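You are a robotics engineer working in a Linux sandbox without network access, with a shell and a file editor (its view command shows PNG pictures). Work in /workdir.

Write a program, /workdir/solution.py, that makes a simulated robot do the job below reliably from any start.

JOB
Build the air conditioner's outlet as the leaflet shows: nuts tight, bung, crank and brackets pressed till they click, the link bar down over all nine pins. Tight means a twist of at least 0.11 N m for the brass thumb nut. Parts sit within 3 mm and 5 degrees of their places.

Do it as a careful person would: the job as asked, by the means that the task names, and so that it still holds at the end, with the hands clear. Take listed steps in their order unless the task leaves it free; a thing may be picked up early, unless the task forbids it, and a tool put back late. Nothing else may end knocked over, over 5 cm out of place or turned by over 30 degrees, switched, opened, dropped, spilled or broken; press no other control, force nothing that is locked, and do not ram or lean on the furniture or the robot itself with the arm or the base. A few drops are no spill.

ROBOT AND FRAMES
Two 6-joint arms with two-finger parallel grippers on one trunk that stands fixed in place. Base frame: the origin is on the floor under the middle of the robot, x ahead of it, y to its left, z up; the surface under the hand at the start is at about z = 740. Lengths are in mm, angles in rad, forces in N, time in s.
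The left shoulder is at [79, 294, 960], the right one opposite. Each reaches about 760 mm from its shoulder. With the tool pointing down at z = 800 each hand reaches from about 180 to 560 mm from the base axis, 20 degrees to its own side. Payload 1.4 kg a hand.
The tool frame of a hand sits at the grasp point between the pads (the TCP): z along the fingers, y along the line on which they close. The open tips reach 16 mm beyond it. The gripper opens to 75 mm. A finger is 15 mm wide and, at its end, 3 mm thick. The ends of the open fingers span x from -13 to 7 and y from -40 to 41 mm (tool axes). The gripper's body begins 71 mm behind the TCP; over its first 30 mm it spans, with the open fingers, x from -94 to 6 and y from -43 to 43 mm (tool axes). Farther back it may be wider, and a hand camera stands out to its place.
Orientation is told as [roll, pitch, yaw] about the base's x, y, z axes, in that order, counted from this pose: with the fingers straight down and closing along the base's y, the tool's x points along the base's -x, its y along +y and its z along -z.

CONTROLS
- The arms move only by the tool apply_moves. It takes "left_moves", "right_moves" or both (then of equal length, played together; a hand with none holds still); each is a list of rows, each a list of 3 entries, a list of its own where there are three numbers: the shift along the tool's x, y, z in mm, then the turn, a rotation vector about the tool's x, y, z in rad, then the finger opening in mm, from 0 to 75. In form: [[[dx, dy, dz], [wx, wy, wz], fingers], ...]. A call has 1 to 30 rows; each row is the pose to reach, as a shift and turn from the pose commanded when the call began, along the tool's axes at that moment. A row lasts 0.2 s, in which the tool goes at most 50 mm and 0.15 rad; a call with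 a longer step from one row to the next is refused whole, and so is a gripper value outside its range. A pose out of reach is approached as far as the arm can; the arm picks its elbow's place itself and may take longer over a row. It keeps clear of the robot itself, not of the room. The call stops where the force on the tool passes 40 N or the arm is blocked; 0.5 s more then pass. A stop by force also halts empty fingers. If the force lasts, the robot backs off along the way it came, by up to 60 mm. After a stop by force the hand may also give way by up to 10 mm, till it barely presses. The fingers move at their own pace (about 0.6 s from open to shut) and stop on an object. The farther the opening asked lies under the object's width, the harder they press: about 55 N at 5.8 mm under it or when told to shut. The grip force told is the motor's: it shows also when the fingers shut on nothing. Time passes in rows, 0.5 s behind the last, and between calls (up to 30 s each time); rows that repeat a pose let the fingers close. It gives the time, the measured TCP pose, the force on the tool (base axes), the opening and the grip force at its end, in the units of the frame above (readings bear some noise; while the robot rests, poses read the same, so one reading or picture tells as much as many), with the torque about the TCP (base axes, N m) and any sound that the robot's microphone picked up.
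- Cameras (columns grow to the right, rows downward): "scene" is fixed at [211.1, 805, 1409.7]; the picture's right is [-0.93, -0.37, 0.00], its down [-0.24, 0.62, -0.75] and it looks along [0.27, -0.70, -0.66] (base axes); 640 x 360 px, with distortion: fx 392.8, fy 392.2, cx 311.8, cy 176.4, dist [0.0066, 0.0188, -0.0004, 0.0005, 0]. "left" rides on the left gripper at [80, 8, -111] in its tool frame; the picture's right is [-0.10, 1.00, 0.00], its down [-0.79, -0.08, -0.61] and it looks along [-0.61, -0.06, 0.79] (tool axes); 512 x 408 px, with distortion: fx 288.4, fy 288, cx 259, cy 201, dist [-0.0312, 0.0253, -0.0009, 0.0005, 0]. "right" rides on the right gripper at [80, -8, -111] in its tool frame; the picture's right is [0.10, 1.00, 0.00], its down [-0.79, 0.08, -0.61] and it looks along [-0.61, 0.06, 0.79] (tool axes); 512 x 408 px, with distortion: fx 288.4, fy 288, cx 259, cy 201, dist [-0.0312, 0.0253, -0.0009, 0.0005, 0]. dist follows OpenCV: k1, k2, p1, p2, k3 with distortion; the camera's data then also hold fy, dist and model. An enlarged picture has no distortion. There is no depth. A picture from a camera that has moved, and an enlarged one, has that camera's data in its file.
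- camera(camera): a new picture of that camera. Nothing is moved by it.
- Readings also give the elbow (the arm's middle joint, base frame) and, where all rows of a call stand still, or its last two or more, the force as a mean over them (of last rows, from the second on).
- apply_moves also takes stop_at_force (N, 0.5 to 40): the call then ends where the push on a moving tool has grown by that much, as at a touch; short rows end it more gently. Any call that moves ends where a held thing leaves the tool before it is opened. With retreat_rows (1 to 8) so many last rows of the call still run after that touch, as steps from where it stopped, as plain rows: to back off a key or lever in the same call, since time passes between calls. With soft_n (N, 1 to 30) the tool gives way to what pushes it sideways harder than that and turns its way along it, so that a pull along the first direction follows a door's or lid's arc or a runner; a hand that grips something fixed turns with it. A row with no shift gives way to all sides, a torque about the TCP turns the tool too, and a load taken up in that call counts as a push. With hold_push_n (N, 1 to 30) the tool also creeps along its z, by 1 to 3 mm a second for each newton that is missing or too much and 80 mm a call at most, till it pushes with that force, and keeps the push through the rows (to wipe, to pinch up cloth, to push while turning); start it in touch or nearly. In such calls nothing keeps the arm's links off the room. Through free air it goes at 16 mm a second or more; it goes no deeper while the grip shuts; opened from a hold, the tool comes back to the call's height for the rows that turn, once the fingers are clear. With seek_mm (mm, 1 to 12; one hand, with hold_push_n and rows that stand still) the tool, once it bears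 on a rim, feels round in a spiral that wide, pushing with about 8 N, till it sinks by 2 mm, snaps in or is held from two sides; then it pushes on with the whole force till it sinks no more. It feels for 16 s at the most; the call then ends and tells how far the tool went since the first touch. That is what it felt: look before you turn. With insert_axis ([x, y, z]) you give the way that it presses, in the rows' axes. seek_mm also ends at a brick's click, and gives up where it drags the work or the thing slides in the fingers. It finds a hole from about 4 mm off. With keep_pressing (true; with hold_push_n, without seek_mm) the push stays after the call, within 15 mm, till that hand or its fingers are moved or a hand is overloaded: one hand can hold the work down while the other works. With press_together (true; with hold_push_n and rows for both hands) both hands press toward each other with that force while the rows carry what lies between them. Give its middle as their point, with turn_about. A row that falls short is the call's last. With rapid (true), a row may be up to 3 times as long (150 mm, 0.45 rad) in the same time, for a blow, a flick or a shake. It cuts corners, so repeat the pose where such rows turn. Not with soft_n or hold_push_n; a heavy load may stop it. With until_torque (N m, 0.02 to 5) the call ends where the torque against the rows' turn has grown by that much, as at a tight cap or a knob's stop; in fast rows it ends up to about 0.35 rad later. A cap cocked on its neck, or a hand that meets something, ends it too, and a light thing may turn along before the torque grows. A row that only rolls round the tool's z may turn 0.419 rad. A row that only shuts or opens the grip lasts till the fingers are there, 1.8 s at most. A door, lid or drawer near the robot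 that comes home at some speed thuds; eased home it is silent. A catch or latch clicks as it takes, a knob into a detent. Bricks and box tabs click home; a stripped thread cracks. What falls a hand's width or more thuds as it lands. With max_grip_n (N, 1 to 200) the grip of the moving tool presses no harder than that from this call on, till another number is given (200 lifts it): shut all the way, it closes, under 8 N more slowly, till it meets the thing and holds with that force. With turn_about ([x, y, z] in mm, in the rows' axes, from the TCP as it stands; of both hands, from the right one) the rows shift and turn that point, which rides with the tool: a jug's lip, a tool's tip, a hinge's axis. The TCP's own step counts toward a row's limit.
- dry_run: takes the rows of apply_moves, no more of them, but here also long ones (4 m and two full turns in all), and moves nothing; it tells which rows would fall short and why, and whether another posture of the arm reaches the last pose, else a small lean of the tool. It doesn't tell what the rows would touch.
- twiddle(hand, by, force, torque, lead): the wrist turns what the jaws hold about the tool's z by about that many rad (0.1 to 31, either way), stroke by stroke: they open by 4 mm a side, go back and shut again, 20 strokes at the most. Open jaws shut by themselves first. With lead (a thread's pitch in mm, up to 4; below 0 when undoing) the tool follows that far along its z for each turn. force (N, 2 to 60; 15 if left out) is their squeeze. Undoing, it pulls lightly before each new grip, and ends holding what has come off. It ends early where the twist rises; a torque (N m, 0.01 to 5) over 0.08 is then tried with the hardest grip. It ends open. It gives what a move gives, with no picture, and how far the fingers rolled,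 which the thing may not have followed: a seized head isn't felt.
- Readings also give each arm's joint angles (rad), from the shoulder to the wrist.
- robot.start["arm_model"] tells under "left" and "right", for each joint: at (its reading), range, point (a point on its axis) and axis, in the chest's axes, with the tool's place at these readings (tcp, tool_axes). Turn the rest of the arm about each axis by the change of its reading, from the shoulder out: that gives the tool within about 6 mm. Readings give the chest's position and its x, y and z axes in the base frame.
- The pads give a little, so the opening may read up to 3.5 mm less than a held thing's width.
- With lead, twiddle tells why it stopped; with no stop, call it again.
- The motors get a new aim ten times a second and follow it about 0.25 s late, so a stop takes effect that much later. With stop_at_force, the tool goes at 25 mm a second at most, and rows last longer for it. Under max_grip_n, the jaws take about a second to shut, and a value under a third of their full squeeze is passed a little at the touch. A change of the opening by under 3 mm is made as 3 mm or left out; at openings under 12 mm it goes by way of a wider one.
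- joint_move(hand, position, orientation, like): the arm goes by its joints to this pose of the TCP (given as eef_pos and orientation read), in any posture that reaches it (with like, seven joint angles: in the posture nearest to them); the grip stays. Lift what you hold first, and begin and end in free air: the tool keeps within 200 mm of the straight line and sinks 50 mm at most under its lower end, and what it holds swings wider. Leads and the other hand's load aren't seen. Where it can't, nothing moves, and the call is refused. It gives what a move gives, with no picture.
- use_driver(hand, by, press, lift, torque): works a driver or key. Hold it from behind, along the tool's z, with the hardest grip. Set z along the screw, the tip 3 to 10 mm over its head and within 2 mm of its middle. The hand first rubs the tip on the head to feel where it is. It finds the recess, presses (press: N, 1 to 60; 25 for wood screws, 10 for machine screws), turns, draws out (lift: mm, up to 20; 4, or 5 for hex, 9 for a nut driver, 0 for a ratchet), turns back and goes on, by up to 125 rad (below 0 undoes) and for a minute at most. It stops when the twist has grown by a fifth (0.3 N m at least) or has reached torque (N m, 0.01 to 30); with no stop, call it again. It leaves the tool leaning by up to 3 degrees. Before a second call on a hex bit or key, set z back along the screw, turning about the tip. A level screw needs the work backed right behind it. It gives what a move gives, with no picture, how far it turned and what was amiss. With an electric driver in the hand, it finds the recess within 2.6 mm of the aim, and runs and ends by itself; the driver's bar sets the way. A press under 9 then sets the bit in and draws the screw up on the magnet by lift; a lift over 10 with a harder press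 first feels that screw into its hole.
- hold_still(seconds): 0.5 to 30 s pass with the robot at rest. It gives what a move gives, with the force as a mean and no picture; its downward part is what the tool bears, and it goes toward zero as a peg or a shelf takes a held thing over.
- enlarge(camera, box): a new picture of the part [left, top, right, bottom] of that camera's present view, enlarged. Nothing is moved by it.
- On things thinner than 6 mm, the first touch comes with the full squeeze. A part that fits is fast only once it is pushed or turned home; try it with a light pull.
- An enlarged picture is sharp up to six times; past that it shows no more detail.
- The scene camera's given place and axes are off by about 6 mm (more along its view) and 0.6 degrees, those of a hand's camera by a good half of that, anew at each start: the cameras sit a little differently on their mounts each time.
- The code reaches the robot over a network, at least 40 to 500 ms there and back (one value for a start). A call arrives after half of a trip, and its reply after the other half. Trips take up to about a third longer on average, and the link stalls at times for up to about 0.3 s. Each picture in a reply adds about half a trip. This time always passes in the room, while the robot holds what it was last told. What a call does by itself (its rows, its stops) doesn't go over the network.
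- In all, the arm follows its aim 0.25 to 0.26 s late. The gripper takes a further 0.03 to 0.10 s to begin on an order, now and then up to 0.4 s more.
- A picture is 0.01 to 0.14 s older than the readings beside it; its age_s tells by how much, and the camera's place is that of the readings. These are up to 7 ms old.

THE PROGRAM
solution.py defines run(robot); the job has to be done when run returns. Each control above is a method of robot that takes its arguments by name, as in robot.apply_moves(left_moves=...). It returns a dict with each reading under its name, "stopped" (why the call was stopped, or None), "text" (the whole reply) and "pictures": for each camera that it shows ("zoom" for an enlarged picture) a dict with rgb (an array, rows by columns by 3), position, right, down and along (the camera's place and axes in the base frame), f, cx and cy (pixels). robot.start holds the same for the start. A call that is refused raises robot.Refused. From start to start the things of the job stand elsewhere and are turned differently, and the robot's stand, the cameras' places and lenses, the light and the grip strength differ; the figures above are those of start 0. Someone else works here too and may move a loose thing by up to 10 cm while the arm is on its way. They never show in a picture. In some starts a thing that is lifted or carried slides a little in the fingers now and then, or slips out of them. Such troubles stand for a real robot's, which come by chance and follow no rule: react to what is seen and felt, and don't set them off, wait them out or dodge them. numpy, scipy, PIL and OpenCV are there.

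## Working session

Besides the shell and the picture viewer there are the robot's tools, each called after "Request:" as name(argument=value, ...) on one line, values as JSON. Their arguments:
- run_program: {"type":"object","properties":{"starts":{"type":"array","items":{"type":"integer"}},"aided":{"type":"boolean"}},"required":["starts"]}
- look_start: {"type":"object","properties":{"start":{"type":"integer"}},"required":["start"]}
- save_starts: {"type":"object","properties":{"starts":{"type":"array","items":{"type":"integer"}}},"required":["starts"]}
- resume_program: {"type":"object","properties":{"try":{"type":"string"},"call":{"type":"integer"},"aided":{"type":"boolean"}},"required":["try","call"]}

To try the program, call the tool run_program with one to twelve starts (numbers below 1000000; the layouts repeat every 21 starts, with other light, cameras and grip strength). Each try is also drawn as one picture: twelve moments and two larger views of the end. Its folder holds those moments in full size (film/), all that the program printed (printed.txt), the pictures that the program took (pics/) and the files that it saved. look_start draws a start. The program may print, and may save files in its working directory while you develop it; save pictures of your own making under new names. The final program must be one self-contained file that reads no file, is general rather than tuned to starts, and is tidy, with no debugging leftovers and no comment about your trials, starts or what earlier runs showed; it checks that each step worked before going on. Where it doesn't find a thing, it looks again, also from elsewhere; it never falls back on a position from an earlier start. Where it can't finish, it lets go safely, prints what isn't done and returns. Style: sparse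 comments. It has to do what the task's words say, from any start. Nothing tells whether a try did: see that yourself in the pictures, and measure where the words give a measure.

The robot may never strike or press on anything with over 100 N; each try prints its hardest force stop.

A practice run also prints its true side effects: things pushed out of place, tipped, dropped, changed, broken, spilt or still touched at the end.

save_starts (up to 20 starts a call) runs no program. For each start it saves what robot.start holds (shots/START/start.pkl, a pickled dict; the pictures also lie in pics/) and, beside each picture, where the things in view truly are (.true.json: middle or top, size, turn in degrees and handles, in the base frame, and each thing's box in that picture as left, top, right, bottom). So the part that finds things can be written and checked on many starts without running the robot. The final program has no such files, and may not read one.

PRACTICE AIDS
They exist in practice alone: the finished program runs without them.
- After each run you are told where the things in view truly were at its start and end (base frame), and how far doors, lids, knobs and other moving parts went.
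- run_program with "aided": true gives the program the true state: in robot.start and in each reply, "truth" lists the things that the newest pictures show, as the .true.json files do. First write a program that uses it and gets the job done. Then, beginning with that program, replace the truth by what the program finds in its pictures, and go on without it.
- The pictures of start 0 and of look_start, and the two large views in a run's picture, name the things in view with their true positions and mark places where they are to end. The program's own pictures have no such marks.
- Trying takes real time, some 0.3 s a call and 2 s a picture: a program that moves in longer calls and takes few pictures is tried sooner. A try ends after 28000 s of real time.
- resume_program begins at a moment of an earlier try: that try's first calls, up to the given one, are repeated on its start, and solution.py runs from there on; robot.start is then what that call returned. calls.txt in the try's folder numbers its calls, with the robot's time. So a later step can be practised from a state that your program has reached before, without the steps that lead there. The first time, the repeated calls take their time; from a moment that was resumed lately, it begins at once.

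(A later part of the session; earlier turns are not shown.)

Request:
run_program(starts=[118,119,120,121,122,123,124,125,126,127,129,130])

```text
start 118: the program ran to its end; ended at 2670 s after 1397 calls; force stops 0; side effects: none; picture: runs/040_start118/film.png
truly, at the start (base frame, mm): air outlet base middle [504.0, -15.0, 759.0], turned -90.0 degrees; vane middle [316.0, 434.0, 774.0], turned -170.0 degrees; vane middle [261.0, 322.0, 774.0], turned -18.0 degrees; vane middle [407.0, 312.0, 778.0], turned -90.0 degrees; vane middle [261.0, 211.0, 774.0], turned 102.0 degrees; vane middle [697.0, 333.0, 774.0], turned -127.0 degrees; vane middle [506.0, 399.0, 774.0], turned 108.0 degrees; vane middle [361.0, 405.0, 774.0], turned 159.0 degrees; vane middle [631.0, 76.0, 774.0], turned -6.0 degrees; swing motor middle [716.0, -298.0, 755.0], turned 60.0 degrees; link bar middle [313.0, 20.0, 763.0], turned -90.0 degrees; louvre middle [386.0, 20.0, 763.0], turned -90.0 degrees; drain bung middle [636.0, -237.0, 749.0], turned -63.0 degrees; brass thumb nut middle [541.0, -386.0, 747.0], turned 122.0 degrees; brass thumb nut middle [273.0, -307.0, 747.0], turned -42.0 degrees; louvre bracket middle [257.0, -165.0, 746.0], turned 132.0 degrees
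truly, at the end (base frame, mm): air outlet base middle [503.0, -13.0, 759.0], turned -90.0 degrees; vane middle [514.0, 172.0, 778.0], turned -92.0 degrees; vane middle [514.0, 132.0, 778.0], turned -91.0 degrees; vane middle [514.0, 92.0, 778.0], turned -91.0 degrees; vane middle [514.0, 12.0, 778.0], turned -88.0 degrees; vane middle [514.0, -108.0, 778.0], turned -90.0 degrees; vane middle [514.0, -68.0, 778.0], turned -90.0 degrees; vane middle [514.0, -28.0, 778.0], turned -91.0 degrees; vane middle [514.0, 52.0, 778.0], turned -90.0 degrees; swing motor middle [516.0, -170.0, 759.0], turned -89.0 degrees; link bar middle [533.0, 1.0, 805.0], turned -90.0 degrees; louvre middle [464.0, -15.0, 771.0], turned -90.0 degrees; drain bung middle [545.0, 7.0, 754.0], turned -107.0 degrees; brass thumb nut middle [516.0, -145.0, 770.0], turned -51.0 degrees; brass thumb nut middle [516.0, -197.0, 770.0], turned -151.0 degrees; louvre bracket middle [463.0, 182.0, 762.0], turned -90.0 degrees
again: the link bar does not go in
again: the vane does not sit in its place
again: the vane does not sit in its place
again: the vane does not sit in its place
again: the vane does not sit in its place
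again: the vane does not sit in its place

start 119: the program ran to its end; ended at 2457 s after 1179 calls; force stops 0; side effects: none; picture: runs/040_start119/film.png
truly, at the start (base frame, mm): air outlet base middle [526.0, 100.0, 759.0], turned -90.0 degrees; vane middle [262.0, 274.0, 774.0], turned 24.0 degrees; vane middle [259.0, 179.0, 774.0], turned 37.0 degrees; vane middle [300.0, 399.0, 774.0], turned 178.0 degrees; vane middle [379.0, 468.0, 774.0], turned 72.0 degrees; vane middle [532.0, 545.0, 774.0], turned 22.0 degrees; vane middle [522.0, 358.0, 778.0], turned -88.0 degrees; vane middle [619.0, 522.0, 774.0], turned -59.0 degrees; vane middle [602.0, 361.0, 778.0], turned -88.0 degrees; swing motor middle [554.0, -187.0, 759.0], turned -91.0 degrees; link bar middle [316.0, 100.0, 763.0], turned -90.0 degrees; louvre middle [389.0, 100.0, 763.0], turned -90.0 degrees; drain bung middle [389.0, -281.0, 749.0], turned 122.0 degrees; brass thumb nut middle [584.0, -279.0, 747.0], turned 157.0 degrees; brass thumb nut middle [472.0, -283.0, 747.0], turned 138.0 degrees; louvre bracket middle [626.0, 71.0, 746.0], turned 40.0 degrees
truly, at the end (base frame, mm): air outlet base middle [524.0, 100.0, 759.0], turned -91.0 degrees; vane middle [535.0, 125.0, 778.0], turned -90.0 degrees; vane middle [533.0, 5.0, 778.0], turned -91.0 degrees; vane middle [538.0, 244.0, 777.0], turned -92.0 degrees; vane middle [535.0, 85.0, 778.0], turned -91.0 degrees; vane middle [533.0, 45.0, 778.0], turned -91.0 degrees; vane middle [536.0, 165.0, 778.0], turned -91.0 degrees; vane middle [539.0, 285.0, 777.0], turned -91.0 degrees; vane middle [537.0, 204.0, 777.0], turned -91.0 degrees; swing motor middle [533.0, -59.0, 759.0], turned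 -91.0 degrees; link bar middle [554.0, 113.0, 805.0], turned -91.0 degrees; louvre middle [485.0, 98.0, 771.0], turned -91.0 degrees; drain bung middle [566.0, 119.0, 754.0], turned 90.0 degrees; brass thumb nut middle [534.0, -32.0, 770.0], turned 156.0 degrees; brass thumb nut middle [533.0, -84.0, 770.0], turned 147.0 degrees; louvre bracket middle [489.0, 296.0, 762.0], turned 89.0 degrees
again: the fingers did not close on the bracket

start 120: the program ran to its end; ended at 2299 s after 1301 calls; force stops 0; side effects: none; picture: runs/040_start120/film.png
truly, at the start (base frame, mm): air outlet base middle [576.0, 100.0, 759.0], turned -90.0 degrees; vane middle [458.0, 514.0, 774.0], turned 17.0 degrees; vane middle [345.0, 365.0, 778.0], turned -93.0 degrees; vane middle [672.0, 251.0, 774.0], turned 15.0 degrees; vane middle [425.0, 362.0, 778.0], turned -93.0 degrees; vane middle [676.0, 411.0, 774.0], turned 2.0 degrees; vane middle [375.0, 565.0, 774.0], turned -132.0 degrees; vane middle [614.0, 520.0, 774.0], turned 118.0 degrees; vane middle [381.0, 496.0, 774.0], turned -44.0 degrees; swing motor middle [341.0, -299.0, 755.0], turned 81.0 degrees; link bar middle [382.0, 103.0, 763.0], turned -93.0 degrees; louvre middle [455.0, 99.0, 763.0], turned -93.0 degrees; drain bung middle [506.0, -292.0, 749.0], turned 153.0 degrees; brass thumb nut middle [418.0, -296.0, 747.0], turned -29.0 degrees; brass thumb nut middle [710.0, -224.0, 747.0], turned 157.0 degrees; louvre bracket middle [349.0, -118.0, 746.0], turned 36.0 degrees
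truly, at the end (base frame, mm): air outlet base middle [539.0, 100.0, 759.0], turned -90.0 degrees; vane middle [551.0, 285.0, 778.0], turned -90.0 degrees; vane middle [550.0, 245.0, 778.0], turned -90.0 degrees; vane middle [550.0, 165.0, 778.0], turned -90.0 degrees; vane middle [550.0, 205.0, 778.0], turned -90.0 degrees; vane middle [550.0, 85.0, 778.0], turned -89.0 degrees; vane middle [550.0, 45.0, 778.0], turned -89.0 degrees; vane middle [551.0, 125.0, 778.0], turned -89.0 degrees; vane middle [550.0, 4.0, 778.0], turned -88.0 degrees; swing motor middle [552.0, -58.0, 759.0], turned -90.0 degrees; link bar middle [570.0, 113.0, 805.0], turned -90.0 degrees; louvre middle [500.0, 99.0, 771.0], turned -90.0 degrees; drain bung middle [581.0, 120.0, 754.0], turned -74.0 degrees; brass thumb nut middle [552.0, -32.0, 770.0], turned -29.0 degrees; brass thumb nut middle [552.0, -84.0, 770.0], turned -119.0 degrees; louvre bracket middle [500.0, 295.0, 762.0], turned -90.0 degrees
again: the vane does not go in

start 121: the program ran to its end; ended at 2266 s after 1089 calls; force stops 0; side effects: none; picture: runs/040_start121/film.png
truly, at the start (base frame, mm): air outlet base middle [516.0, 69.0, 759.0], turned -90.0 degrees; vane middle [252.0, 58.0, 774.0], turned 6.0 degrees; vane middle [319.0, 480.0, 774.0], turned 120.0 degrees; vane middle [407.0, 362.0, 778.0], turned -90.0 degrees; vane middle [382.0, 451.0, 774.0], turned 173.0 degrees; vane middle [472.0, 469.0, 774.0], turned -154.0 degrees; vane middle [487.0, 318.0, 778.0], turned -90.0 degrees; vane middle [660.0, 398.0, 774.0], turned -12.0 degrees; vane middle [667.0, 463.0, 774.0], turned 45.0 degrees; swing motor middle [365.0, -329.0, 755.0], turned -71.0 degrees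; link bar middle [317.0, 70.0, 763.0], turned -90.0 degrees; louvre middle [390.0, 69.0, 763.0], turned -90.0 degrees; drain bung middle [444.0, -169.0, 749.0], turned -124.0 degrees; brass thumb nut middle [653.0, -284.0, 747.0], turned -17.0 degrees; brass thumb nut middle [484.0, -215.0, 762.0], turned -157.0 degrees; louvre bracket middle [718.0, -298.0, 746.0], turned 138.0 degrees
truly, at the end (base frame, mm): air outlet base middle [514.0, 68.0, 759.0], turned -91.0 degrees; vane middle [524.0, -27.0, 778.0], turned -91.0 degrees; vane middle [525.0, 13.0, 778.0], turned -91.0 degrees; vane middle [527.0, 172.0, 778.0], turned -91.0 degrees; vane middle [529.0, 252.0, 778.0], turned -91.0 degrees; vane middle [528.0, 213.0, 778.0], turned -91.0 degrees; vane middle [527.0, 133.0, 778.0], turned -91.0 degrees; vane middle [526.0, 53.0, 778.0], turned -91.0 degrees; vane middle [526.0, 93.0, 778.0], turned -91.0 degrees; swing motor middle [524.0, -90.0, 759.0], turned -91.0 degrees; link bar middle [545.0, 81.0, 805.0], turned -91.0 degrees; louvre middle [475.0, 67.0, 771.0], turned -91.0 degrees; drain bung middle [557.0, 87.0, 754.0], turned -93.0 degrees; brass thumb nut middle [525.0, -116.0, 770.0], turned -116.0 degrees; brass thumb nut middle [525.0, -64.0, 770.0], turned -27.0 degrees; louvre bracket middle [473.0, -126.0, 762.0], turned -91.0 degrees

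start 122: the program ran to its end; ended at 2813 s after 1389 calls; force stops 0; side effects: none; picture: runs/040_start122/film.png
truly, at the start (base frame, mm): air outlet base middle [576.0, 100.0, 759.0], turned -90.0 degrees; vane middle [312.0, 403.0, 774.0], turned 171.0 degrees; vane middle [509.0, 515.0, 774.0], turned -29.0 degrees; vane middle [318.0, 238.0, 774.0], turned 172.0 degrees; vane middle [466.0, 353.0, 778.0], turned -92.0 degrees; vane middle [409.0, 519.0, 774.0], turned 155.0 degrees; vane middle [668.0, 508.0, 774.0], turned -91.0 degrees; vane middle [739.0, 417.0, 774.0], turned -126.0 degrees; vane middle [326.0, 470.0, 774.0], turned 38.0 degrees; swing motor middle [489.0, -269.0, 755.0], turned -154.0 degrees; link bar middle [376.0, 96.0, 763.0], turned -88.0 degrees; louvre middle [449.0, 98.0, 763.0], turned -88.0 degrees; drain bung middle [694.0, -271.0, 749.0], turned -155.0 degrees; brass thumb nut middle [424.0, -236.0, 762.0], turned -87.0 degrees; brass thumb nut middle [671.0, -118.0, 747.0], turned 21.0 degrees; louvre bracket middle [327.0, -152.0, 746.0], turned -21.0 degrees
truly, at the end (base frame, mm): air outlet base middle [557.0, 95.0, 759.0], turned -90.0 degrees; vane middle [569.0, 41.0, 778.0], turned -90.0 degrees; vane middle [567.0, 241.0, 778.0], turned -89.0 degrees; vane middle [567.0, 201.0, 778.0], turned -90.0 degrees; vane middle [568.0, 161.0, 778.0], turned -90.0 degrees; vane middle [569.0, 80.0, 778.0], turned -89.0 degrees; vane middle [569.0, 0.0, 778.0], turned -89.0 degrees; vane middle [568.0, 121.0, 778.0], turned -89.0 degrees; vane middle [567.0, 280.0, 777.0], turned -90.0 degrees; swing motor middle [571.0, -62.0, 759.0], turned -90.0 degrees; link bar middle [587.0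, 109.0, 805.0], turned -89.0 degrees; louvre middle [518.0, 93.0, 771.0], turned -90.0 degrees; drain bung middle [599.0, 116.0, 754.0], turned -5.0 degrees; brass thumb nut middle [571.0, -37.0, 770.0], turned -130.0 degrees; brass thumb nut middle [572.0, -89.0, 770.0], turned -35.0 degrees; louvre bracket middle [520.0, -100.0, 762.0], turned -89.0 degrees

start 123: the program ran to its end; ended at 2102 s after 1049 calls; force stops 0; side effects: none; picture: runs/040_start123/film.png
truly, at the start (base frame, mm): air outlet base middle [476.0, 100.0, 759.0], turned -90.0 degrees; vane middle [298.0, 408.0, 778.0], turned -94.0 degrees; vane middle [294.0, 364.0, 778.0], turned -94.0 degrees; vane middle [667.0, 516.0, 774.0], turned 65.0 degrees; vane middle [228.0, 292.0, 774.0], turned 8.0 degrees; vane middle [574.0, 245.0, 774.0], turned -37.0 degrees; vane middle [227.0, 442.0, 774.0], turned -28.0 degrees; vane middle [430.0, 502.0, 774.0], turned 33.0 degrees; vane middle [342.0, 500.0, 774.0], turned -140.0 degrees; swing motor middle [373.0, -288.0, 755.0], turned 178.0 degrees; link bar middle [266.0, 100.0, 763.0], turned -90.0 degrees; louvre middle [339.0, 100.0, 763.0], turned -90.0 degrees; drain bung middle [215.0, 78.0, 749.0], turned 73.0 degrees; brass thumb nut middle [314.0, -286.0, 747.0], turned 133.0 degrees; brass thumb nut middle [386.0, -67.0, 747.0], turned 125.0 degrees; louvre bracket middle [488.0, -278.0, 746.0], turned 178.0 degrees
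truly, at the end (base frame, mm): air outlet base middle [476.0, 100.0, 759.0], turned -90.0 degrees; vane middle [487.0, 245.0, 778.0], turned -90.0 degrees; vane middle [487.0, 205.0, 778.0], turned -90.0 degrees; vane middle [488.0, 125.0, 778.0], turned -90.0 degrees; vane middle [488.0, 85.0, 778.0], turned -90.0 degrees; vane middle [488.0, 165.0, 778.0], turned -89.0 degrees; vane middle [488.0, 45.0, 778.0], turned -90.0 degrees; vane middle [487.0, 285.0, 778.0], turned -90.0 degrees; vane middle [488.0, 5.0, 778.0], turned -90.0 degrees; swing motor middle [490.0, -58.0, 759.0], turned -89.0 degrees; link bar middle [507.0, 114.0, 805.0], turned -90.0 degrees; louvre middle [438.0, 98.0, 771.0], turned -90.0 degrees; drain bung middle [518.0, 120.0, 754.0], turned -15.0 degrees; brass thumb nut middle [490.0, -84.0, 770.0], turned 53.0 degrees; brass thumb nut middle [490.0, -32.0, 770.0], turned 38.0 degrees; louvre bracket middle [438.0, -95.0, 762.0], turned -90.0 degrees

start 124: the program ran to its end; ended at 2409 s after 1194 calls; force stops 0; side effects: none; picture: runs/040_start124/film.png
truly, at the start (base frame, mm): air outlet base middle [521.0, 31.0, 759.0], turned -87.0 degrees; vane middle [305.0, 504.0, 774.0], turned 51.0 degrees; vane middle [481.0, 459.0, 774.0], turned -105.0 degrees; vane middle [394.0, 342.0, 778.0], turned -89.0 degrees; vane middle [395.0, 298.0, 778.0], turned -89.0 degrees; vane middle [600.0, 466.0, 774.0], turned 132.0 degrees; vane middle [259.0, 219.0, 774.0], turned 44.0 degrees; vane middle [642.0, 229.0, 774.0], turned -160.0 degrees; vane middle [408.0, 417.0, 774.0], turned 100.0 degrees; swing motor middle [398.0, -364.0, 755.0], turned -118.0 degrees; link bar middle [316.0, 25.0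, 763.0], turned -89.0 degrees; louvre middle [389.0, 26.0, 763.0], turned -89.0 degrees; drain bung middle [497.0, -248.0, 752.0], turned -90.0 degrees; brass thumb nut middle [569.0, -325.0, 747.0], turned 112.0 degrees; brass thumb nut middle [265.0, -325.0, 747.0], turned -165.0 degrees; louvre bracket middle [648.0, -13.0, 746.0], turned 82.0 degrees
truly, at the end (base frame, mm): air outlet base middle [518.0, 29.0, 759.0], turned -88.0 degrees; vane middle [532.0, -25.0, 778.0], turned -87.0 degrees; vane middle [522.0, 215.0, 778.0], turned -87.0 degrees; vane middle [523.0, 175.0, 778.0], turned -87.0 degrees; vane middle [525.0, 135.0, 778.0], turned -87.0 degrees; vane middle [529.0, 55.0, 778.0], turned -85.0 degrees; vane middle [534.0, -65.0, 778.0], turned -87.0 degrees; vane middle [527.0, 95.0, 778.0], turned -87.0 degrees; vane middle [531.0, 14.0, 778.0], turned -84.0 degrees; swing motor middle [538.0, -128.0, 759.0], turned -88.0 degrees; link bar middle [548.0, 45.0, 805.0], turned -88.0 degrees; louvre middle [479.0, 26.0, 771.0], turned -88.0 degrees; drain bung middle [559.0, 51.0, 754.0], turned -73.0 degrees; brass thumb nut middle [537.0, -102.0, 770.0], turned -19.0 degrees; brass thumb nut middle [539.0, -154.0, 770.0], turned 59.0 degrees; louvre bracket middle [471.0, 223.0, 762.0], turned 92.0 degrees

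start 125: the program ran to its end; ended at 2084 s after 1163 calls; force stops 0; side effects: none; picture: runs/040_start125/film.png
truly, at the start (base frame, mm): air outlet base middle [526.0, 100.0, 759.0], turned -90.0 degrees; vane middle [417.0, 486.0, 774.0], turned 76.0 degrees; vane middle [313.0, 513.0, 774.0], turned -88.0 degrees; vane middle [485.0, 330.0, 774.0], turned 91.0 degrees; vane middle [407.0, 368.0, 778.0], turned -90.0 degrees; vane middle [680.0, 425.0, 774.0], turned -12.0 degrees; vane middle [626.0, 492.0, 774.0], turned -90.0 degrees; vane middle [301.0, 323.0, 774.0], turned -96.0 degrees; vane middle [618.0, 293.0, 774.0], turned -4.0 degrees; swing motor middle [470.0, -309.0, 755.0], turned 85.0 degrees; link bar middle [325.0, 113.0, 763.0], turned -93.0 degrees; louvre middle [398.0, 109.0, 763.0], turned -93.0 degrees; drain bung middle [611.0, -217.0, 748.0], turned 74.0 degrees; brass thumb nut middle [371.0, -237.0, 747.0], turned -33.0 degrees; brass thumb nut middle [320.0, -110.0, 747.0], turned -37.0 degrees; louvre bracket middle [628.0, -13.0, 746.0], turned 50.0 degrees
truly, at the end (base frame, mm): air outlet base middle [521.0, 96.0, 759.0], turned -92.0 degrees; vane middle [532.0, 81.0, 778.0], turned -91.0 degrees; vane middle [538.0, 281.0, 778.0], turned -92.0 degrees; vane middle [530.0, 41.0, 778.0], turned -92.0 degrees; vane middle [536.0, 200.0, 778.0], turned -91.0 degrees; vane middle [533.0, 121.0, 778.0], turned -92.0 degrees; vane middle [529.0, 1.0, 778.0], turned -92.0 degrees; vane middle [537.0, 241.0, 778.0], turned -92.0 degrees; vane middle [534.0, 161.0, 778.0], turned -92.0 degrees; swing motor middle [529.0, -62.0, 759.0], turned -92.0 degrees; link bar middle [552.0, 108.0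, 805.0], turned -92.0 degrees; louvre middle [482.0, 98.0, 771.0], turned -92.0 degrees; drain bung middle [563.0, 115.0, 754.0], turned 58.0 degrees; brass thumb nut middle [529.0, -36.0, 770.0], turned -38.0 degrees; brass thumb nut middle [528.0, -88.0, 770.0], turned 4.0 degrees; louvre bracket middle [488.0, 292.0, 762.0], turned 88.0 degrees

start 126: the program ran to its end; ended at 2195 s after 1152 calls; force stops 0; side effects: none; picture: runs/040_start126/film.png
truly, at the start (base frame, mm): air outlet base middle [519.0, 47.0, 759.0], turned -87.0 degrees; vane middle [681.0, 449.0, 774.0], turned 61.0 degrees; vane middle [334.0, 307.0, 778.0], turned -87.0 degrees; vane middle [277.0, 450.0, 774.0], turned 156.0 degrees; vane middle [384.0, 418.0, 774.0], turned -97.0 degrees; vane middle [476.0, 422.0, 774.0], turned 94.0 degrees; vane middle [270.0, 368.0, 774.0], turned 17.0 degrees; vane middle [572.0, 362.0, 778.0], turned -87.0 degrees; vane middle [729.0, 205.0, 774.0], turned 142.0 degrees; swing motor middle [297.0, -333.0, 755.0], turned -46.0 degrees; link bar middle [306.0, 65.0, 763.0], turned -94.0 degrees; louvre middle [378.0, 60.0, 763.0], turned -94.0 degrees; drain bung middle [480.0, -324.0, 749.0], turned 137.0 degrees; brass thumb nut middle [250.0, 75.0, 747.0], turned -150.0 degrees; brass thumb nut middle [623.0, -145.0, 747.0], turned 91.0 degrees; louvre bracket middle [607.0, -339.0, 746.0], turned 165.0 degrees
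truly, at the end (base frame, mm): air outlet base middle [517.0, 45.0, 759.0], turned -88.0 degrees; vane middle [528.0, 70.0, 778.0], turned -89.0 degrees; vane middle [523.0, 191.0, 778.0], turned -90.0 degrees; vane middle [530.0, 30.0, 778.0], turned -88.0 degrees; vane middle [522.0, 231.0, 778.0], turned -89.0 degrees; vane middle [530.0, -10.0, 778.0], turned -88.0 degrees; vane middle [532.0, -49.0, 778.0], turned -89.0 degrees; vane middle [525.0, 151.0, 778.0], turned -90.0 degrees; vane middle [526.0, 110.0, 778.0], turned -88.0 degrees; swing motor middle [536.0, -113.0, 759.0], turned -88.0 degrees; link bar middle [548.0, 59.0, 805.0], turned -88.0 degrees; louvre middle [478.0, 42.0, 771.0], turned -88.0 degrees; drain bung middle [559.0, 67.0, 754.0], turned -35.0 degrees; brass thumb nut middle [535.0, -86.0, 770.0], turned 55.0 degrees; louvre bracket middle [472.0, 239.0, 762.0], turned 92.0 degrees; crank middle [544.0, -112.0, 788.0], turned -88.0 degrees
again: the bung is not where it seemed to be

start 127: the program ran to its end; ended at 2156 s after 1121 calls; force stops 0; side effects: none; picture: runs/040_start127/film.png
truly, at the start (base frame, mm): air outlet base middle [476.0, 100.0, 759.0], turned -90.0 degrees; vane middle [197.0, 376.0, 774.0], turned 48.0 degrees; vane middle [263.0, 511.0, 774.0], turned -168.0 degrees; vane middle [408.0, 532.0, 774.0], turned -53.0 degrees; vane middle [593.0, 266.0, 774.0], turned 128.0 degrees; vane middle [473.0, 544.0, 774.0], turned -166.0 degrees; vane middle [325.0, 531.0, 774.0], turned 13.0 degrees; vane middle [612.0, 365.0, 774.0], turned -116.0 degrees; swing motor middle [591.0, -148.0, 755.0], turned -120.0 degrees; link bar middle [283.0, 107.0, 763.0], turned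 -88.0 degrees; louvre middle [356.0, 109.0, 763.0], turned -88.0 degrees; drain bung middle [399.0, -277.0, 749.0], turned -98.0 degrees; brass thumb nut middle [481.0, -186.0, 762.0], turned 169.0 degrees; brass thumb nut middle [311.0, -156.0, 762.0], turned -171.0 degrees; louvre bracket middle [302.0, -291.0, 746.0], turned 61.0 degrees; louvre bracket middle [449.0, -283.0, 746.0], turned -84.0 degrees
truly, at the end (base frame, mm): air outlet base middle [476.0, 101.0, 759.0], turned -90.0 degrees; vane middle [487.0, 126.0, 778.0], turned -91.0 degrees; vane middle [487.0, 85.0, 778.0], turned -90.0 degrees; vane middle [486.0, 6.0, 778.0], turned -91.0 degrees; vane middle [488.0, 165.0, 778.0], turned -91.0 degrees; vane middle [486.0, 45.0, 778.0], turned -90.0 degrees; vane middle [488.0, 245.0, 778.0], turned -90.0 degrees; vane middle [488.0, 206.0, 778.0], turned -91.0 degrees; swing motor middle [488.0, -58.0, 759.0], turned -90.0 degrees; link bar middle [506.0, 114.0, 805.0], turned -90.0 degrees; louvre middle [437.0, 100.0, 771.0], turned -90.0 degrees; drain bung middle [518.0, 120.0, 754.0], turned -161.0 degrees; brass thumb nut middle [488.0, -31.0, 770.0], turned 85.0 degrees; brass thumb nut middle [488.0, -83.0, 770.0], turned 109.0 degrees; louvre bracket middle [438.0, 296.0, 762.0], turned -91.0 degrees; louvre bracket middle [436.0, -94.0, 762.0], turned 90.0 degrees

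start 129: the program ran to its end; ended at 2542 s after 1320 calls; force stops 0; side effects: none; picture: runs/040_start129/film.png
truly, at the start (base frame, mm): air outlet base middle [575.0, -40.0, 759.0], turned -94.0 degrees; vane middle [292.0, 194.0, 774.0], turned -140.0 degrees; vane middle [313.0, 90.0, 774.0], turned 6.0 degrees; vane middle [755.0, 256.0, 774.0], turned -5.0 degrees; vane middle [706.0, 58.0, 774.0], turned 5.0 degrees; vane middle [442.0, 355.0, 774.0], turned 31.0 degrees; vane middle [706.0, 130.0, 774.0], turned 138.0 degrees; vane middle [510.0, 352.0, 774.0], turned -61.0 degrees; swing motor middle [704.0, -170.0, 755.0], turned -70.0 degrees; link bar middle [366.0, -50.0, 763.0], turned -90.0 degrees; louvre middle [439.0, -50.0, 763.0], turned -90.0 degrees; drain bung middle [356.0, -435.0, 749.0], turned 20.0 degrees; brass thumb nut middle [329.0, -150.0, 747.0], turned -83.0 degrees; brass thumb nut middle [507.0, -401.0, 749.0], turned 1.0 degrees; louvre bracket middle [782.0, -372.0, 746.0], turned -141.0 degrees; louvre bracket middle [483.0, -442.0, 746.0], turned -148.0 degrees
truly, at the end (base frame, mm): air outlet base middle [540.0, -45.0, 759.0], turned -94.0 degrees; vane middle [565.0, 139.0, 778.0], turned -95.0 degrees; vane middle [544.0, -140.0, 778.0], turned -94.0 degrees; vane middle [550.0, -60.0, 778.0], turned -95.0 degrees; vane middle [556.0, 19.0, 778.0], turned -95.0 degrees; vane middle [553.0, -20.0, 778.0], turned -96.0 degrees; vane middle [547.0, -100.0, 778.0], turned -95.0 degrees; vane middle [560.0, 59.0, 778.0], turned -94.0 degrees; vane middle [562.0, 99.0, 778.0], turned -95.0 degrees; swing motor middle [542.0, -203.0, 759.0], turned -94.0 degrees; link bar middle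 [571.0, -34.0, 805.0], turned -94.0 degrees; louvre middle [501.0, -43.0, 771.0], turned -94.0 degrees; drain bung middle [584.0, -28.0, 754.0], turned -32.0 degrees; brass thumb nut middle [539.0, -229.0, 770.0], turned -53.0 degrees; brass thumb nut middle [543.0, -177.0, 770.0], turned -133.0 degrees; louvre bracket middle [516.0, 153.0, 762.0], turned 86.0 degrees

start 130: the program ran to its end; ended at 2200 s after 1205 calls; force stops 0; side effects: none; picture: runs/040_start130/film.png
truly, at the start (base frame, mm): air outlet base middle [547.0, -62.0, 759.0], turned 91.0 degrees; vane middle [338.0, 255.0, 778.0], turned -86.0 degrees; vane middle [341.0, 211.0, 778.0], turned -86.0 degrees; vane middle [379.0, 394.0, 774.0], turned -29.0 degrees; vane middle [267.0, 228.0, 774.0], turned -162.0 degrees; vane middle [462.0, 343.0, 774.0], turned 102.0 degrees; vane middle [272.0, 44.0, 774.0], turned 157.0 degrees; vane middle [679.0, -64.0, 774.0], turned 1.0 degrees; vane middle [727.0, 212.0, 774.0], turned -137.0 degrees; swing motor middle [650.0, -356.0, 755.0], turned -175.0 degrees; link bar middle [343.0, -79.0, 763.0], turned -85.0 degrees; louvre middle [416.0, -73.0, 763.0], turned -85.0 degrees; drain bung middle [271.0, -333.0, 749.0], turned 113.0 degrees; brass thumb nut middle [352.0, -464.0, 747.0], turned 1.0 degrees; brass thumb nut middle [361.0, -316.0, 762.0], turned 147.0 degrees; louvre bracket middle [492.0, -350.0, 762.0], turned -7.0 degrees
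truly, at the end (base frame, mm): air outlet base middle [508.0, -62.0, 759.0], turned 90.0 degrees; vane middle [497.0, -7.0, 778.0], turned 90.0 degrees; vane middle [496.0, -208.0, 777.0], turned 90.0 degrees; vane middle [497.0, -47.0, 778.0], turned 90.0 degrees; vane middle [495.0, -247.0, 777.0], turned 90.0 degrees; vane middle [497.0, 33.0, 778.0], turned 90.0 degrees; vane middle [496.0, -127.0, 777.0], turned 89.0 degrees; vane middle [496.0, -87.0, 778.0], turned 90.0 degrees; swing motor middle [495.0, 95.0, 759.0], turned 89.0 degrees; link bar middle [478.0, -76.0, 805.0], turned 90.0 degrees; louvre middle [547.0, -62.0, 771.0], turned 90.0 degrees; drain bung middle [465.0, -82.0, 754.0], turned 82.0 degrees; brass thumb nut middle [496.0, 122.0, 770.0], turned 55.0 degrees; brass thumb nut middle [495.0, 70.0, 770.0], turned -126.0 degrees; louvre bracket middle [545.0, -258.0, 762.0], turned 90.0 degrees; louvre bracket middle [548.0, 132.0, 762.0], turned 90.0 degrees
```

```bash
cd /workdir; cat lg.sh; grep -n 'FIT link bar\|FIT bracket' runs/040_start118/out.txt | head; ./lg.sh 040_start118 'FIT link bar' 230 'trim\|see base\| v[0-9]* see' | cut -c1-190
```

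```text
#!/bin/bash
# lg.sh run from_pattern nlines [exclude]
awk -v p="$2" 'f||$0~p{f=1;print}' /workdir/runs/$1/out.txt | grep -v "trim${4:+\\|$4}" | head -n $3 | sed 's/; the commanded.*//; s/(the readings.*//; s/  */ /g' | cut -c1-170
872:1530 c778 FIT link bar [-13.5  30.   60.8] cpu230
1335:2087 c1096 FIT link bar [-13.5  30.   60.8] cpu373
1468:2254 c1178 FIT bracket [-195.   -39.     4.7] cpu436
1538:2374 c1244 FIT bracket [195.  -39.    4.7] cpu464
1530 c778 FIT link bar [-13.5 30. 60.8] cpu230
1541 c784 sort_out [314.1 12.9 759.5] y-90 t2
1541 c784 sorted True [314.1 12.9 759.5] y-90 t2
1562 c790 sort_out [314.3 13.2 758.9] y-90 t1
1562 c790 sorted True [314.3 13.2 758.9] y-90 t1
1562 c790 carry link bar left w14.0 cost4.7 from [314.3 48.9 772.3] y91 t30 to [534.8 29.7 813.8] y90 t30 base
1594 c801 v297 held link bar 0.85/133 s2 [-0.4 -0. 0.6 0.4 -0.1 -0.4] 
1594 c801 picked inhand [-0.2 0. 0.6 0.3 0.1 -0.3]
1594 c801 place w 13.3 58.3
1600 c805 v299 held link bar 0.94/132 s3 [ 1.2 0. -1.5 1. 0.6 -0.3] 
1600 c805 at [-0.3 2. 37.7] [ 0.6 1. -0.2] F [ 2.1 -0.5 0.4]
1604 c807 v300 held link bar 0.93/133 s1 [ 0.1 0.1 -0.2 0.1 0. 0. ] 
1604 c807 at [ 0.3 -0.5 15.9] [ 0.1 0.1 -0.2] F [-1.3 0.4 0.3]
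1604 c807 misfit [ 1.1 16.3]
1607 c809 v301 held link bar 0.94/130 s3 [ 0.1 -0. 0. 0.3 0.4 0.1] 
1607 c809 at [ 7. -2.2 10.4] [-0. -2.1 -0.7] F [0.3 0.4 7.7]
1607 c809 misfit [ 9.9 13.5]
1614 c814 v303 held link bar 0.93/130 s3 [ 0.1 -0. 0.1 0.3 0.3 0.1] 
1614 c814 at [-1.1 0.3 13. ] [ 0.5 0.2 -0.2] F [ 2.5 -0.1 0.3]
1614 c814 misfit [ 1.8 14.7]
1623 c817 v304 held link bar 0.93/132 s1 [ 0.1 -0. 0. 0.2 0.2 0. ] 
1623 c817 at [ 7.5 -2.6 10.6] [-0.2 -2. -0.6] F [ 2.1 -0.5 5.2]
1623 c817 misfit [ 9.5 14.8]
1630 c822 v306 held link bar 0.90/129 s1 [ 0.1 -0. 0.1 0.2 0.2 0. ] 
1630 c822 at [-1.5 0.9 13.1] [ 0.4 0.2 -0.1] F [ 5.4 -1.6 -1.2]
1630 c822 misfit [ 2.2 14.3]
1632 c824 v307 held link bar 0.94/129 s0 [ 0.1 0. -0.1 0.1 0.1 0. ] 
1632 c824 at [-0.2 0.3 13.9] [ 0.1 0.1 -0.1] F [-0.1 -0.1 0. ]
1632 c824 misfit [ 0.6 14.1]
1641 c827 v308 held link bar 0.94/128 s0 [-0. -0. -0. 0.1 0. 0. ] 
1641 c827 at [ 0. -1.5 6.5] [-0.4 0. -0.2] F [ 0.6 -0.2 2. ]
1641 c827 misfit [ 2. 10.5]
1648 c832 v310 held link bar 0.90/128 s0 [ 0.1 -0. -0.1 0.1 0. -0. ] 
1648 c832 at [ 0. 0.2 15.1] [-0.2 0. -0. ] F [1.6 0.5 0.2]
1648 c832 misfit [ 0.4 15.8]
1657 c835 v311 held link bar 0.93/128 s0 [-0. 0. 0.1 0.1 0.1 -0. ] 
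1657 c835 at [ 9.5 -1.9 11.3] [-0.2 -2.5 -0.2] F [ 3.8 -0.4 6.7]
1657 c835 misfit [10.2 14.9]
1664 c840 v313 held link bar 0.90/128 s0 [ 0. 0. 0. 0.1 0.1 -0. ] 
1664 c840 at [ 1.6 -0.3 15.6] [ 0.1 -0. -0. ] F [-6.7 3.3 -0.5]
1664 c840 misfit [ 1.8 15.9]
1673 c843 v314 held link bar 0.94/128 s0 [ 0. -0. 0.1 0.1 0.2 -0. ] 
1673 c843 at [ 7.3 -1.8 10.3] [-0.2 -1.8 -0.1] F [ 2.9 -0.2 5.1]
1673 c843 misfit [ 8. 13.4]
1680 c848 v316 held link bar 0.91/128 s0 [ 0.1 -0. 0.1 0.1 0.2 0. ] 
1680 c848 at [ 1.4 0.3 16. ] [ 0.1 -0.1 0.2] F [-2.2 0.9 -0.7]
1680 c848 misfit [ 1.9 16.2]
1688 c851 v317 held link bar 0.90/127 s0 [-0.1 -0. 0.1 0. -0. -0. ] 
1688 c851 at [ 7.7 -6.3 10.5] [-1.7 -1.8 -0.2] F [ 6.1 -1.6 4.9]
1688 c851 misfit [10.6 19.5]
1696 c856 v319 held link bar 0.92/127 s0 [-0. -0. 0. 0. -0. -0.] 
1696 c856 at [ 0.4 -0.3 13.5] [-0. -0.1 0.2] F [-1. -0.1 -0.6]
1696 c856 misfit [ 0.6 13.6]
1704 c859 v320 held link bar 0.93/128 s0 [-0. 0. -0. 0. 0. -0.] 
1704 c859 at [ 7. -3.4 10.3] [-0.9 -1.8 -0.1] F [-2.6 1.4 2.8]
1704 c859 misfit [ 7.9 15.9]
1711 c864 v322 held link bar 0.91/128 s0 [ 0. -0. 0. 0. 0.1 -0. ] 
1711 c864 at [ 0.5 0.4 15.6] [ 0. -0.1 -0. ] F [-0.1 0.4 0.4]
1711 c864 misfit [ 0.8 15.6]
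1720 c867 v323 held link bar 0.94/127 s0 [ 0. -0. 0.1 0.1 0.2 0. ] 
1720 c867 at [10.4 -2.9 11.1] [-0.4 -2.8 -0.4] F [ 2.7 -0.8 5.1]
1720 c867 misfit [12.2 15.4]
1727 c872 v325 held link bar 0.94/127 s0 [ 0. -0. 0. 0.1 0.2 -0. ] 
1727 c872 at [-0.9 0.1 14. ] [0.4 0.3 0.1] F [ 3.3 -1.9 -0.4]
1727 c872 misfit [ 1.3 15.3]
1736 c875 v326 held link bar 0.94/125 s0 [ 0.1 0. -0. 0.1 0. -0. ] 
1736 c875 at [ 7.9 -4.8 10.4] [-1.2 -1.8 -0.1] F [-3.8 1.4 2.6]
1736 c875 misfit [ 9.7 18. ]
1741 c878 put_back
1741 c878 refuges [('[314.3 13.2 758.9] y-90 t1', 0, np.float64(3.9))]
1741 c878 place w 12.9 58.0
1745 c881 v328 held link bar 0.92/125 s1 [-0.1 -0. 0.2 0. -0.1 -0.1] 
1745 c881 at [ 0.1 -1. 25.5] [-0.2 -0. -0.1] F [-2.3 1.3 0.2]
1748 c883 v329 held link bar 0.95/127 s1 [-0.1 -0. 0.2 0. -0. -0. ] 
1748 c883 at [ 0.3 -0.2 8.2] [-0.1 -0. 0.1] F [-0.5 0.4 1.2]
1751 c884 placed F [-1. 0.9 6.4]
1751 c884 release w 12.9
1754 c886 PRINT again: the link bar does not go in
1760 c890 measure vane [-64.8 13.2 5.4] [ 0.3 -0. -8.7] ray [-0.1 -5.7 8.3] base [505.5 -20.7] -89.6
1760 c890 misfit [2. 0.5]
1771 c894 measure vane [-65.4 13.5 5.5] [ 0.1 0. -8.7] ray [-5.5 -1. 8.3] base [505.7 -20.2] -89.8
1771 c894 misfit [2.6 0.5]
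1771 c894 PRINT again: the vane does not sit in its place
1780 c898 measure vane [-105.2 13.3 5.3] [ 0.2 -0. -13.8] ray [-0. -5.7 8.2] base [506.3 -20.3] -89.5
1780 c898 misfit [3.5 0.3]
1788 c902 measure vane [-105.9 13.5 5.2] [ 0.1 0.1 -13.9] ray [-5.5 -1.1 8.3] base [506.6 -20. ] -89.7
1788 c902 misfit [4.2 0.2]
1788 c902 PRINT again: the vane does not sit in its place
1796 c906 measure vane [-144.8 13.5 5.1] [ -0. 0. -13.1] ray [-2. -5.3 8.3] base [506.5 -20. ] -89.5
1796 c906 misfit [3.2 0.1]
1804 c910 measure vane [-144.8 13.5 5.9] [ 0.1 0. -13. ] ray [-4.2 -0.8 9. ] base [506.5 -18.3] -89.6
1804 c910 misfit [3.1 0.9]
1804 c910 PRINT again: the vane does not sit in its place
1812 c914 measure vane [-184.9 13.9 4.2] [ -0.7 0.4 -14.9] ray [-1.5 -4.1 9. ] base [506.1 -19.4] -89.6
1812 c914 misfit [ 3.8 -0.6]
1819 c918 measure vane [-184.8 13.6 5. ] [ -0.4 0.3 -15. ] ray [-4.8 -2.8 8.3] base [506.3 -18.8] -89.6
1819 c918 misfit [3.6 0.1]
1819 c918 PRINT again: the vane does not sit in its place
1827 c922 measure vane [95.2 13.2 4.8] [-0.3 -0.2 -0.3] ray [-2.9 -7.3 6.2] base [503.7 -18.9] -89.6
1827 c922 misfit [ 0.4 -0.1]
1827 c922 misfit [ 0.4 -0.1]
1827 c924 measure vane [55. 13.2 4.8] [-0.4 -0.1 -0.9] ray [-1. -7.6 6.4] base [503.5 -18.8] -89.5
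1827 c924 misfit [ 0.4 -0.1]
1827 c924 misfit [ 0.4 -0.1]
1827 c926 measure vane [15.6 13.3 4.9] [-0.5 -0.2 -1.7] ray [ 1. -7.6 6.4] base [503.5 -18.8] -89.5
1827 c926 misfit [1. 0.]
1827 c926 misfit [1. 0.]
1838 c930 measure vane [-24.3 13.2 5.3] [0.1 0. 6.9] ray [-0.1 -5.6 8.3] base [504.4 -19.5] -89.7
1838 c930 misfit [2.3 0.3]
1845 c934 measure vane [-24.7 13.5 5.5] [-0. 0.1 6.9] ray [-5.5 -1.1 8.3] base [504.8 -19.5] -89.8
1845 c934 misfit [2.1 0.5]
1845 c934 PRINT again: the vane does not sit in its place
1845 c934 FITTED link bar base [504.8 -19.5 739.6] y-90 t0
1845 c934 FIT vane [-65. 13. 5.] cpu311
1855 c938 carry vane left w2.5 cost3.3 from [512. 45.7 795. ] y172 t20 to [512. 45.3 794.6] y-180 t20 base
1872 c949 v361 held vane 0.75/59 s0 [-0.4 -0.1 0.2 0.1 -0.1 0.1] 
1872 c949 picked inhand [0.4 0. 0.1 0.1 0.1 0.2]
1872 c949 place w 1.8 58.0
1875 c953 v363 held vane 0.75/44 s0 [-0.2 -0. 0.4 0.1 -0.1 -0. ] 
1875 c953 at [ 0.1 0.3 35.7] [-0.2 0.2 -0.3] F [-0.6 0.1 1.5]
1879 c955 v364 held vane 0.63/47 s0 [-0. -0. 0.1 0.1 0.2 -0. ] 
1879 c955 at [-0.3 -0.9 12.6] [-0.2 0.4 -0.4] F [-2.7 2.7 0.5]
1879 c955 misfit [ 1. 12.7]
1882 c957 v365 held vane 0.67/50 s0 [-0. -0. 0. 0. 0.1 0. ] 
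1882 c957 at [-0.1 0.4 5.7] [0.2 0.2 0.1] F [-1.6 1.6 1.4]
1882 c957 misfit [1.5 5.8]
1884 c958 placed F [-1.8 2.6 -0.1]
1884 c958 release w 1.8
1888 c962 measure vane [-65.1 13. 5.3] [ 0.1 -0.1 0. ] ray [ 0. -5.9 8.1] base [505.2 -20.7] -89.5
1888 c962 misfit [0.1 0.3]
1888 c962 misfit [0.1 0.3]
1888 c962 FITTED vane base [505.2 -20.7 739.6] y-89 t0
1888 c962 FIT vane [-105. 13. 5.] cpu320
1895 c966 carry vane left w2.5 cost3.2 from [509.1 86.9 797.2] y167 t10 to [508.3 84.3 797.1] y-180 t10 base
1913 c977 v373 held vane 0.74/51 s0 [-1.1 -0.1 0.4 0.2 -0.8 -0.1] 
1913 c977 picked inhand [ 0.6 0.1 -0.3 0.3 -0.5 0.2]
1913 c977 place w 1.8 58.1
1916 c981 v375 held vane 0.70/40 s0 [-0.2 -0.1 0.3 0.1 0. -0. ] 
1916 c981 at [-0.7 -0.9 34. ] [-0.3 0.1 0.2] F [-5.8 2.1 -1.8]
1920 c983 v376 held vane 0.62/41 s0 [-0. -0.1 0.1 0.1 0.1 -0. ] 
1920 c983 at [-0.8 -0.6 13.1] [-0.3 0.1 0.2] F [0.6 0. 0.3]
1920 c983 misfit [ 1.2 13.2]
1922 c985 v377 held vane 0.72/43 s0 [ 0. 0. -0. 0.1 0. 0. ] 
1922 c985 at [ 0.3 -0.4 5.2] [-0. -0.1 0.1] F [ 0.2 -0.1 1.2]
1922 c985 misfit [0.9 4.7]
1925 c986 placed F [-0.3 0.1 1.3]
1925 c986 release w 1.8
1928 c990 measure vane [-104.6 12.8 5.2] [-0. -0. -0.3] ray [ 0.1 -5. 8.6] base [505.5 -20.5] -89.6
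1928 c990 misfit [0.4 0.2]
1928 c990 misfit [0.4 0.2]
1928 c990 FITTED vane base [505.5 -20.5 739.6] y-90 t0
1928 c990 FIT vane [-145. 13. 5.] cpu328
1936 c994 carry vane left w2.5 cost3.2 from [509. 127.2 797.8] y167 t10 to [508.4 124.9 797.2] y-180 t10 base
1953 c1005 v385 held vane 0.69/51 s4 [ 1.6 -0.2 1.2 0.3 1.5 0.2] 
1953 c1005 picked inhand [-0.7 0. -0.5 0.2 1.7 0.2]
1953 c1005 place w 1.8 58.1
1958 c1009 v387 held vane 0.70/39 s0 [-0.3 -0.1 0.5 0.1 -0.4 -0. ] 
1958 c1009 at [-0.4 -1.2 35.5] [-0.1 -0.2 0.1] F [-2.9 2.1 -0.5]
1961 c1011 v388 held vane 0.64/42 s0 [-0.1 -0. 0.2 0.1 -0.3 -0. ] 
1961 c1011 at [-0.8 0.4 11.7] [-0.1 -0.1 0.2] F [ 1.9 -1.2 0.1]
1961 c1011 misfit [ 1.1 11.7]
1964 c1013 v389 held vane 0.69/43 s0 [-0.1 -0. 0.2 0.2 -0.5 -0. ] 
1964 c1013 at [-0.6 0.4 5.8] [-0.1 -0.2 0. ] F [-0.7 0. 1.3]
1964 c1013 misfit [0.7 5.6]
1970 c1014 placed F [-1.5 0.9 0.8]
1970 c1014 release w 1.8
1974 c1018 measure vane [-145.4 13. 5.2] [-0. 0. -0.1] ray [ 0. -5.2 8.5] base [505.9 -19.2] -89.6
1974 c1018 misfit [0.4 0.2]
1974 c1018 misfit [0.4 0.2]
1974 c1018 FITTED vane base [505.9 -19.2 739.6] y-90 t0
1974 c1018 FIT vane [-185. 13. 5.] cpu341
1981 c1022 carry vane left w2.5 cost3.2 from [509.9 167.7 797.1] y165 t9 to [508.5 165.8 797.2] y-180 t10 base
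1997 c1033 v397 held vane 0.74/51 s0 [-0.5 -0.3 0.5 0.3 -0.9 0.3] 
1997 c1033 picked inhand [ 0.3 0. 0.3 0.3 -0.4 0.2]
1997 c1033 place w 1.8 58.2
2001 c1037 v399 held vane 0.70/39 s0 [-0.2 -0. 0.4 0.1 -0.2 0. ] 
2001 c1037 at [ 1. 0.5 36.1] [ 0. -0.2 0. ] F [-3.6 1.1 -0.3]
2004 c1039 v400 held vane 0.64/41 s0 [-0.1 -0. 0.2 0.1 -0. -0. ] 
2004 c1039 at [ 0.6 -0.1 13.2] [-0. -0.3 0.1] F [-1.1 0.6 0.9]
2004 c1039 misfit [ 0.6 13.3]
2007 c1041 v401 held vane 0.69/43 s0 [-0.1 -0. 0.1 0.1 -0.2 -0. ] 
2007 c1041 at [ 0.4 -0.4 5.5] [-0.1 -0.3 0. ] F [-0.1 0.3 0. ]
2007 c1041 misfit [0.2 5.9]
2011 c1042 placed F [-0.2 0. -0.1]
2011 c1042 release w 1.8
2015 c1046 measure vane [-185. 12.8 5.1] [ 0.1 0.1 -0.1] ray [ 0. -5.1 8.6] base [505.7 -19.3] -89.7
2015 c1046 misfit [0.2 0.2]
2015 c1046 misfit [0.2 0.2]
2015 c1046 FITTED vane base [505.7 -19.3 739.6] y-90 t0
2015 c1046 FIT vane [-25. 13. 5.] cpu350
2022 c1049 way 1.13 [ 452.4 -304. 740.1] y0 t0
2022 c1050 carry vane left w2.5 cost3.2 from [512.5 4.9 794.9] y-173 t20 to [512.2 5.4 794.6] y-180 t20 base
2040 c1061 v409 held vane 0.61/59 s0 [-0.5 -0. 0.2 0.1 -0.7 0.2] 
2040 c1061 picked inhand [ 0.6 0. -0.2 0.1 -0.4 0.2]
2040 c1061 place w 1.8 58.0
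2044 c1065 v411 held vane 0.51/44 s0 [ 0. -0. -0.1 0. -0.2 0.1] 
2044 c1065 at [ 0.6 0.9 35.8] [ 0.1 -0.3 0.3] F [-0.6 -0.7 0.8]
2048 c1067 v412 held vane 0.49/48 s0 [-0.1 -0.1 0.1 0.1 0.1 -0.1] BAD
2048 c1067 at [-0.5 -0.4 11.9] [-0.2 0. -0.1] F [-0.2 -0.1 0.5]
2048 c1067 misfit [ 0.7 11.9]
2050 c1069 v413 held vane 0.56/49 s0 [-0. -0. 0. 0.2 0. -0.2] 
2050 c1069 at [ 0.4 -0.7 5. ] [-0.4 -0.1 0. ] F [ 2. -0.6 0.1]
2050 c1069 misfit [0.9 5.2]
2053 c1070 placed F [-0.5 -0.6 0.2]
2053 c1070 release w 1.8
2057 c1074 measure vane [-24.6 12.7 5.1] [ 0.2 -0.1 -0.1] ray [ 0. -5.9 8.1] base [504.5 -20.2] -89.6
2057 c1074 misfit [0.5 0.2]
2057 c1074 misfit [0.5 0.2]
2057 c1074 FITTED vane base [504.5 -20.2 739.6] y-90 t0
2057 c1076 measure vane [-65.3 13.2 5. ] [-0.2 -0. 0.3] ray [ 2. -5.8 7.9] base [504.3 -20.7] -89.6
2057 c1076 misfit [0.4 0.1]
2057 c1076 misfit [0.4 0.1]
2057 c1078 measure vane [-105.2 12.9 5.2] [-0.2 -0. 0.1] ray [ 3.7 -5.5 7.5] base [504.3 -21. ] -89.6
2057 c1078 misfit [0.3 0.2]
2057 c1078 misfit [0.3 0.2]
2066 c1082 measure vane [-145.4 13.1 5.2] [-0.1 0.1 0. ] ray [ 0.1 -4.4 9. ] base [505. -19.5] -89.7
2066 c1082 misfit [0.4 0.3]
2066 c1082 misfit [0.4 0.3]
2066 c1084 measure vane [-185.1 13.1 4.7] [-0.4 0. 0.2] ray [ 1.8 -4.4 8.8] base [504.8 -19.4] -89.7
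2066 c1084 misfit [ 0.2 -0.2]
2066 c1084 misfit [ 0.2 -0.2]
2076 c1088 measure vane [95.2 13.1 4.9] [-0.2 -0.2 -0.3] ray [-2.8 -7.4 6.1] base [503.3 -19.4] -89.5
2076 c1088 misfit [ 0.2 -0. ]
2076 c1088 misfit [ 0.2 -0. ]
2076 c1090 measure vane [55. 13.1 4.9] [-0.2 -0.1 -0.9] ray [-0.9 -7.7 6.4] base [503.1 -19.2] -89.4
2076 c1090 misfit [ 0.3 -0. ]
2076 c1090 misfit [ 0.3 -0. ]
2076 c1092 measure vane [15.5 13.3 4.9] [-0.5 -0.1 -1.6] ray [ 1. -7.7 6.4] base [503. -19.1] -89.4
2076 c1092 misfit [0.9 0. ]
2076 c1092 misfit [0.9 0. ]
```

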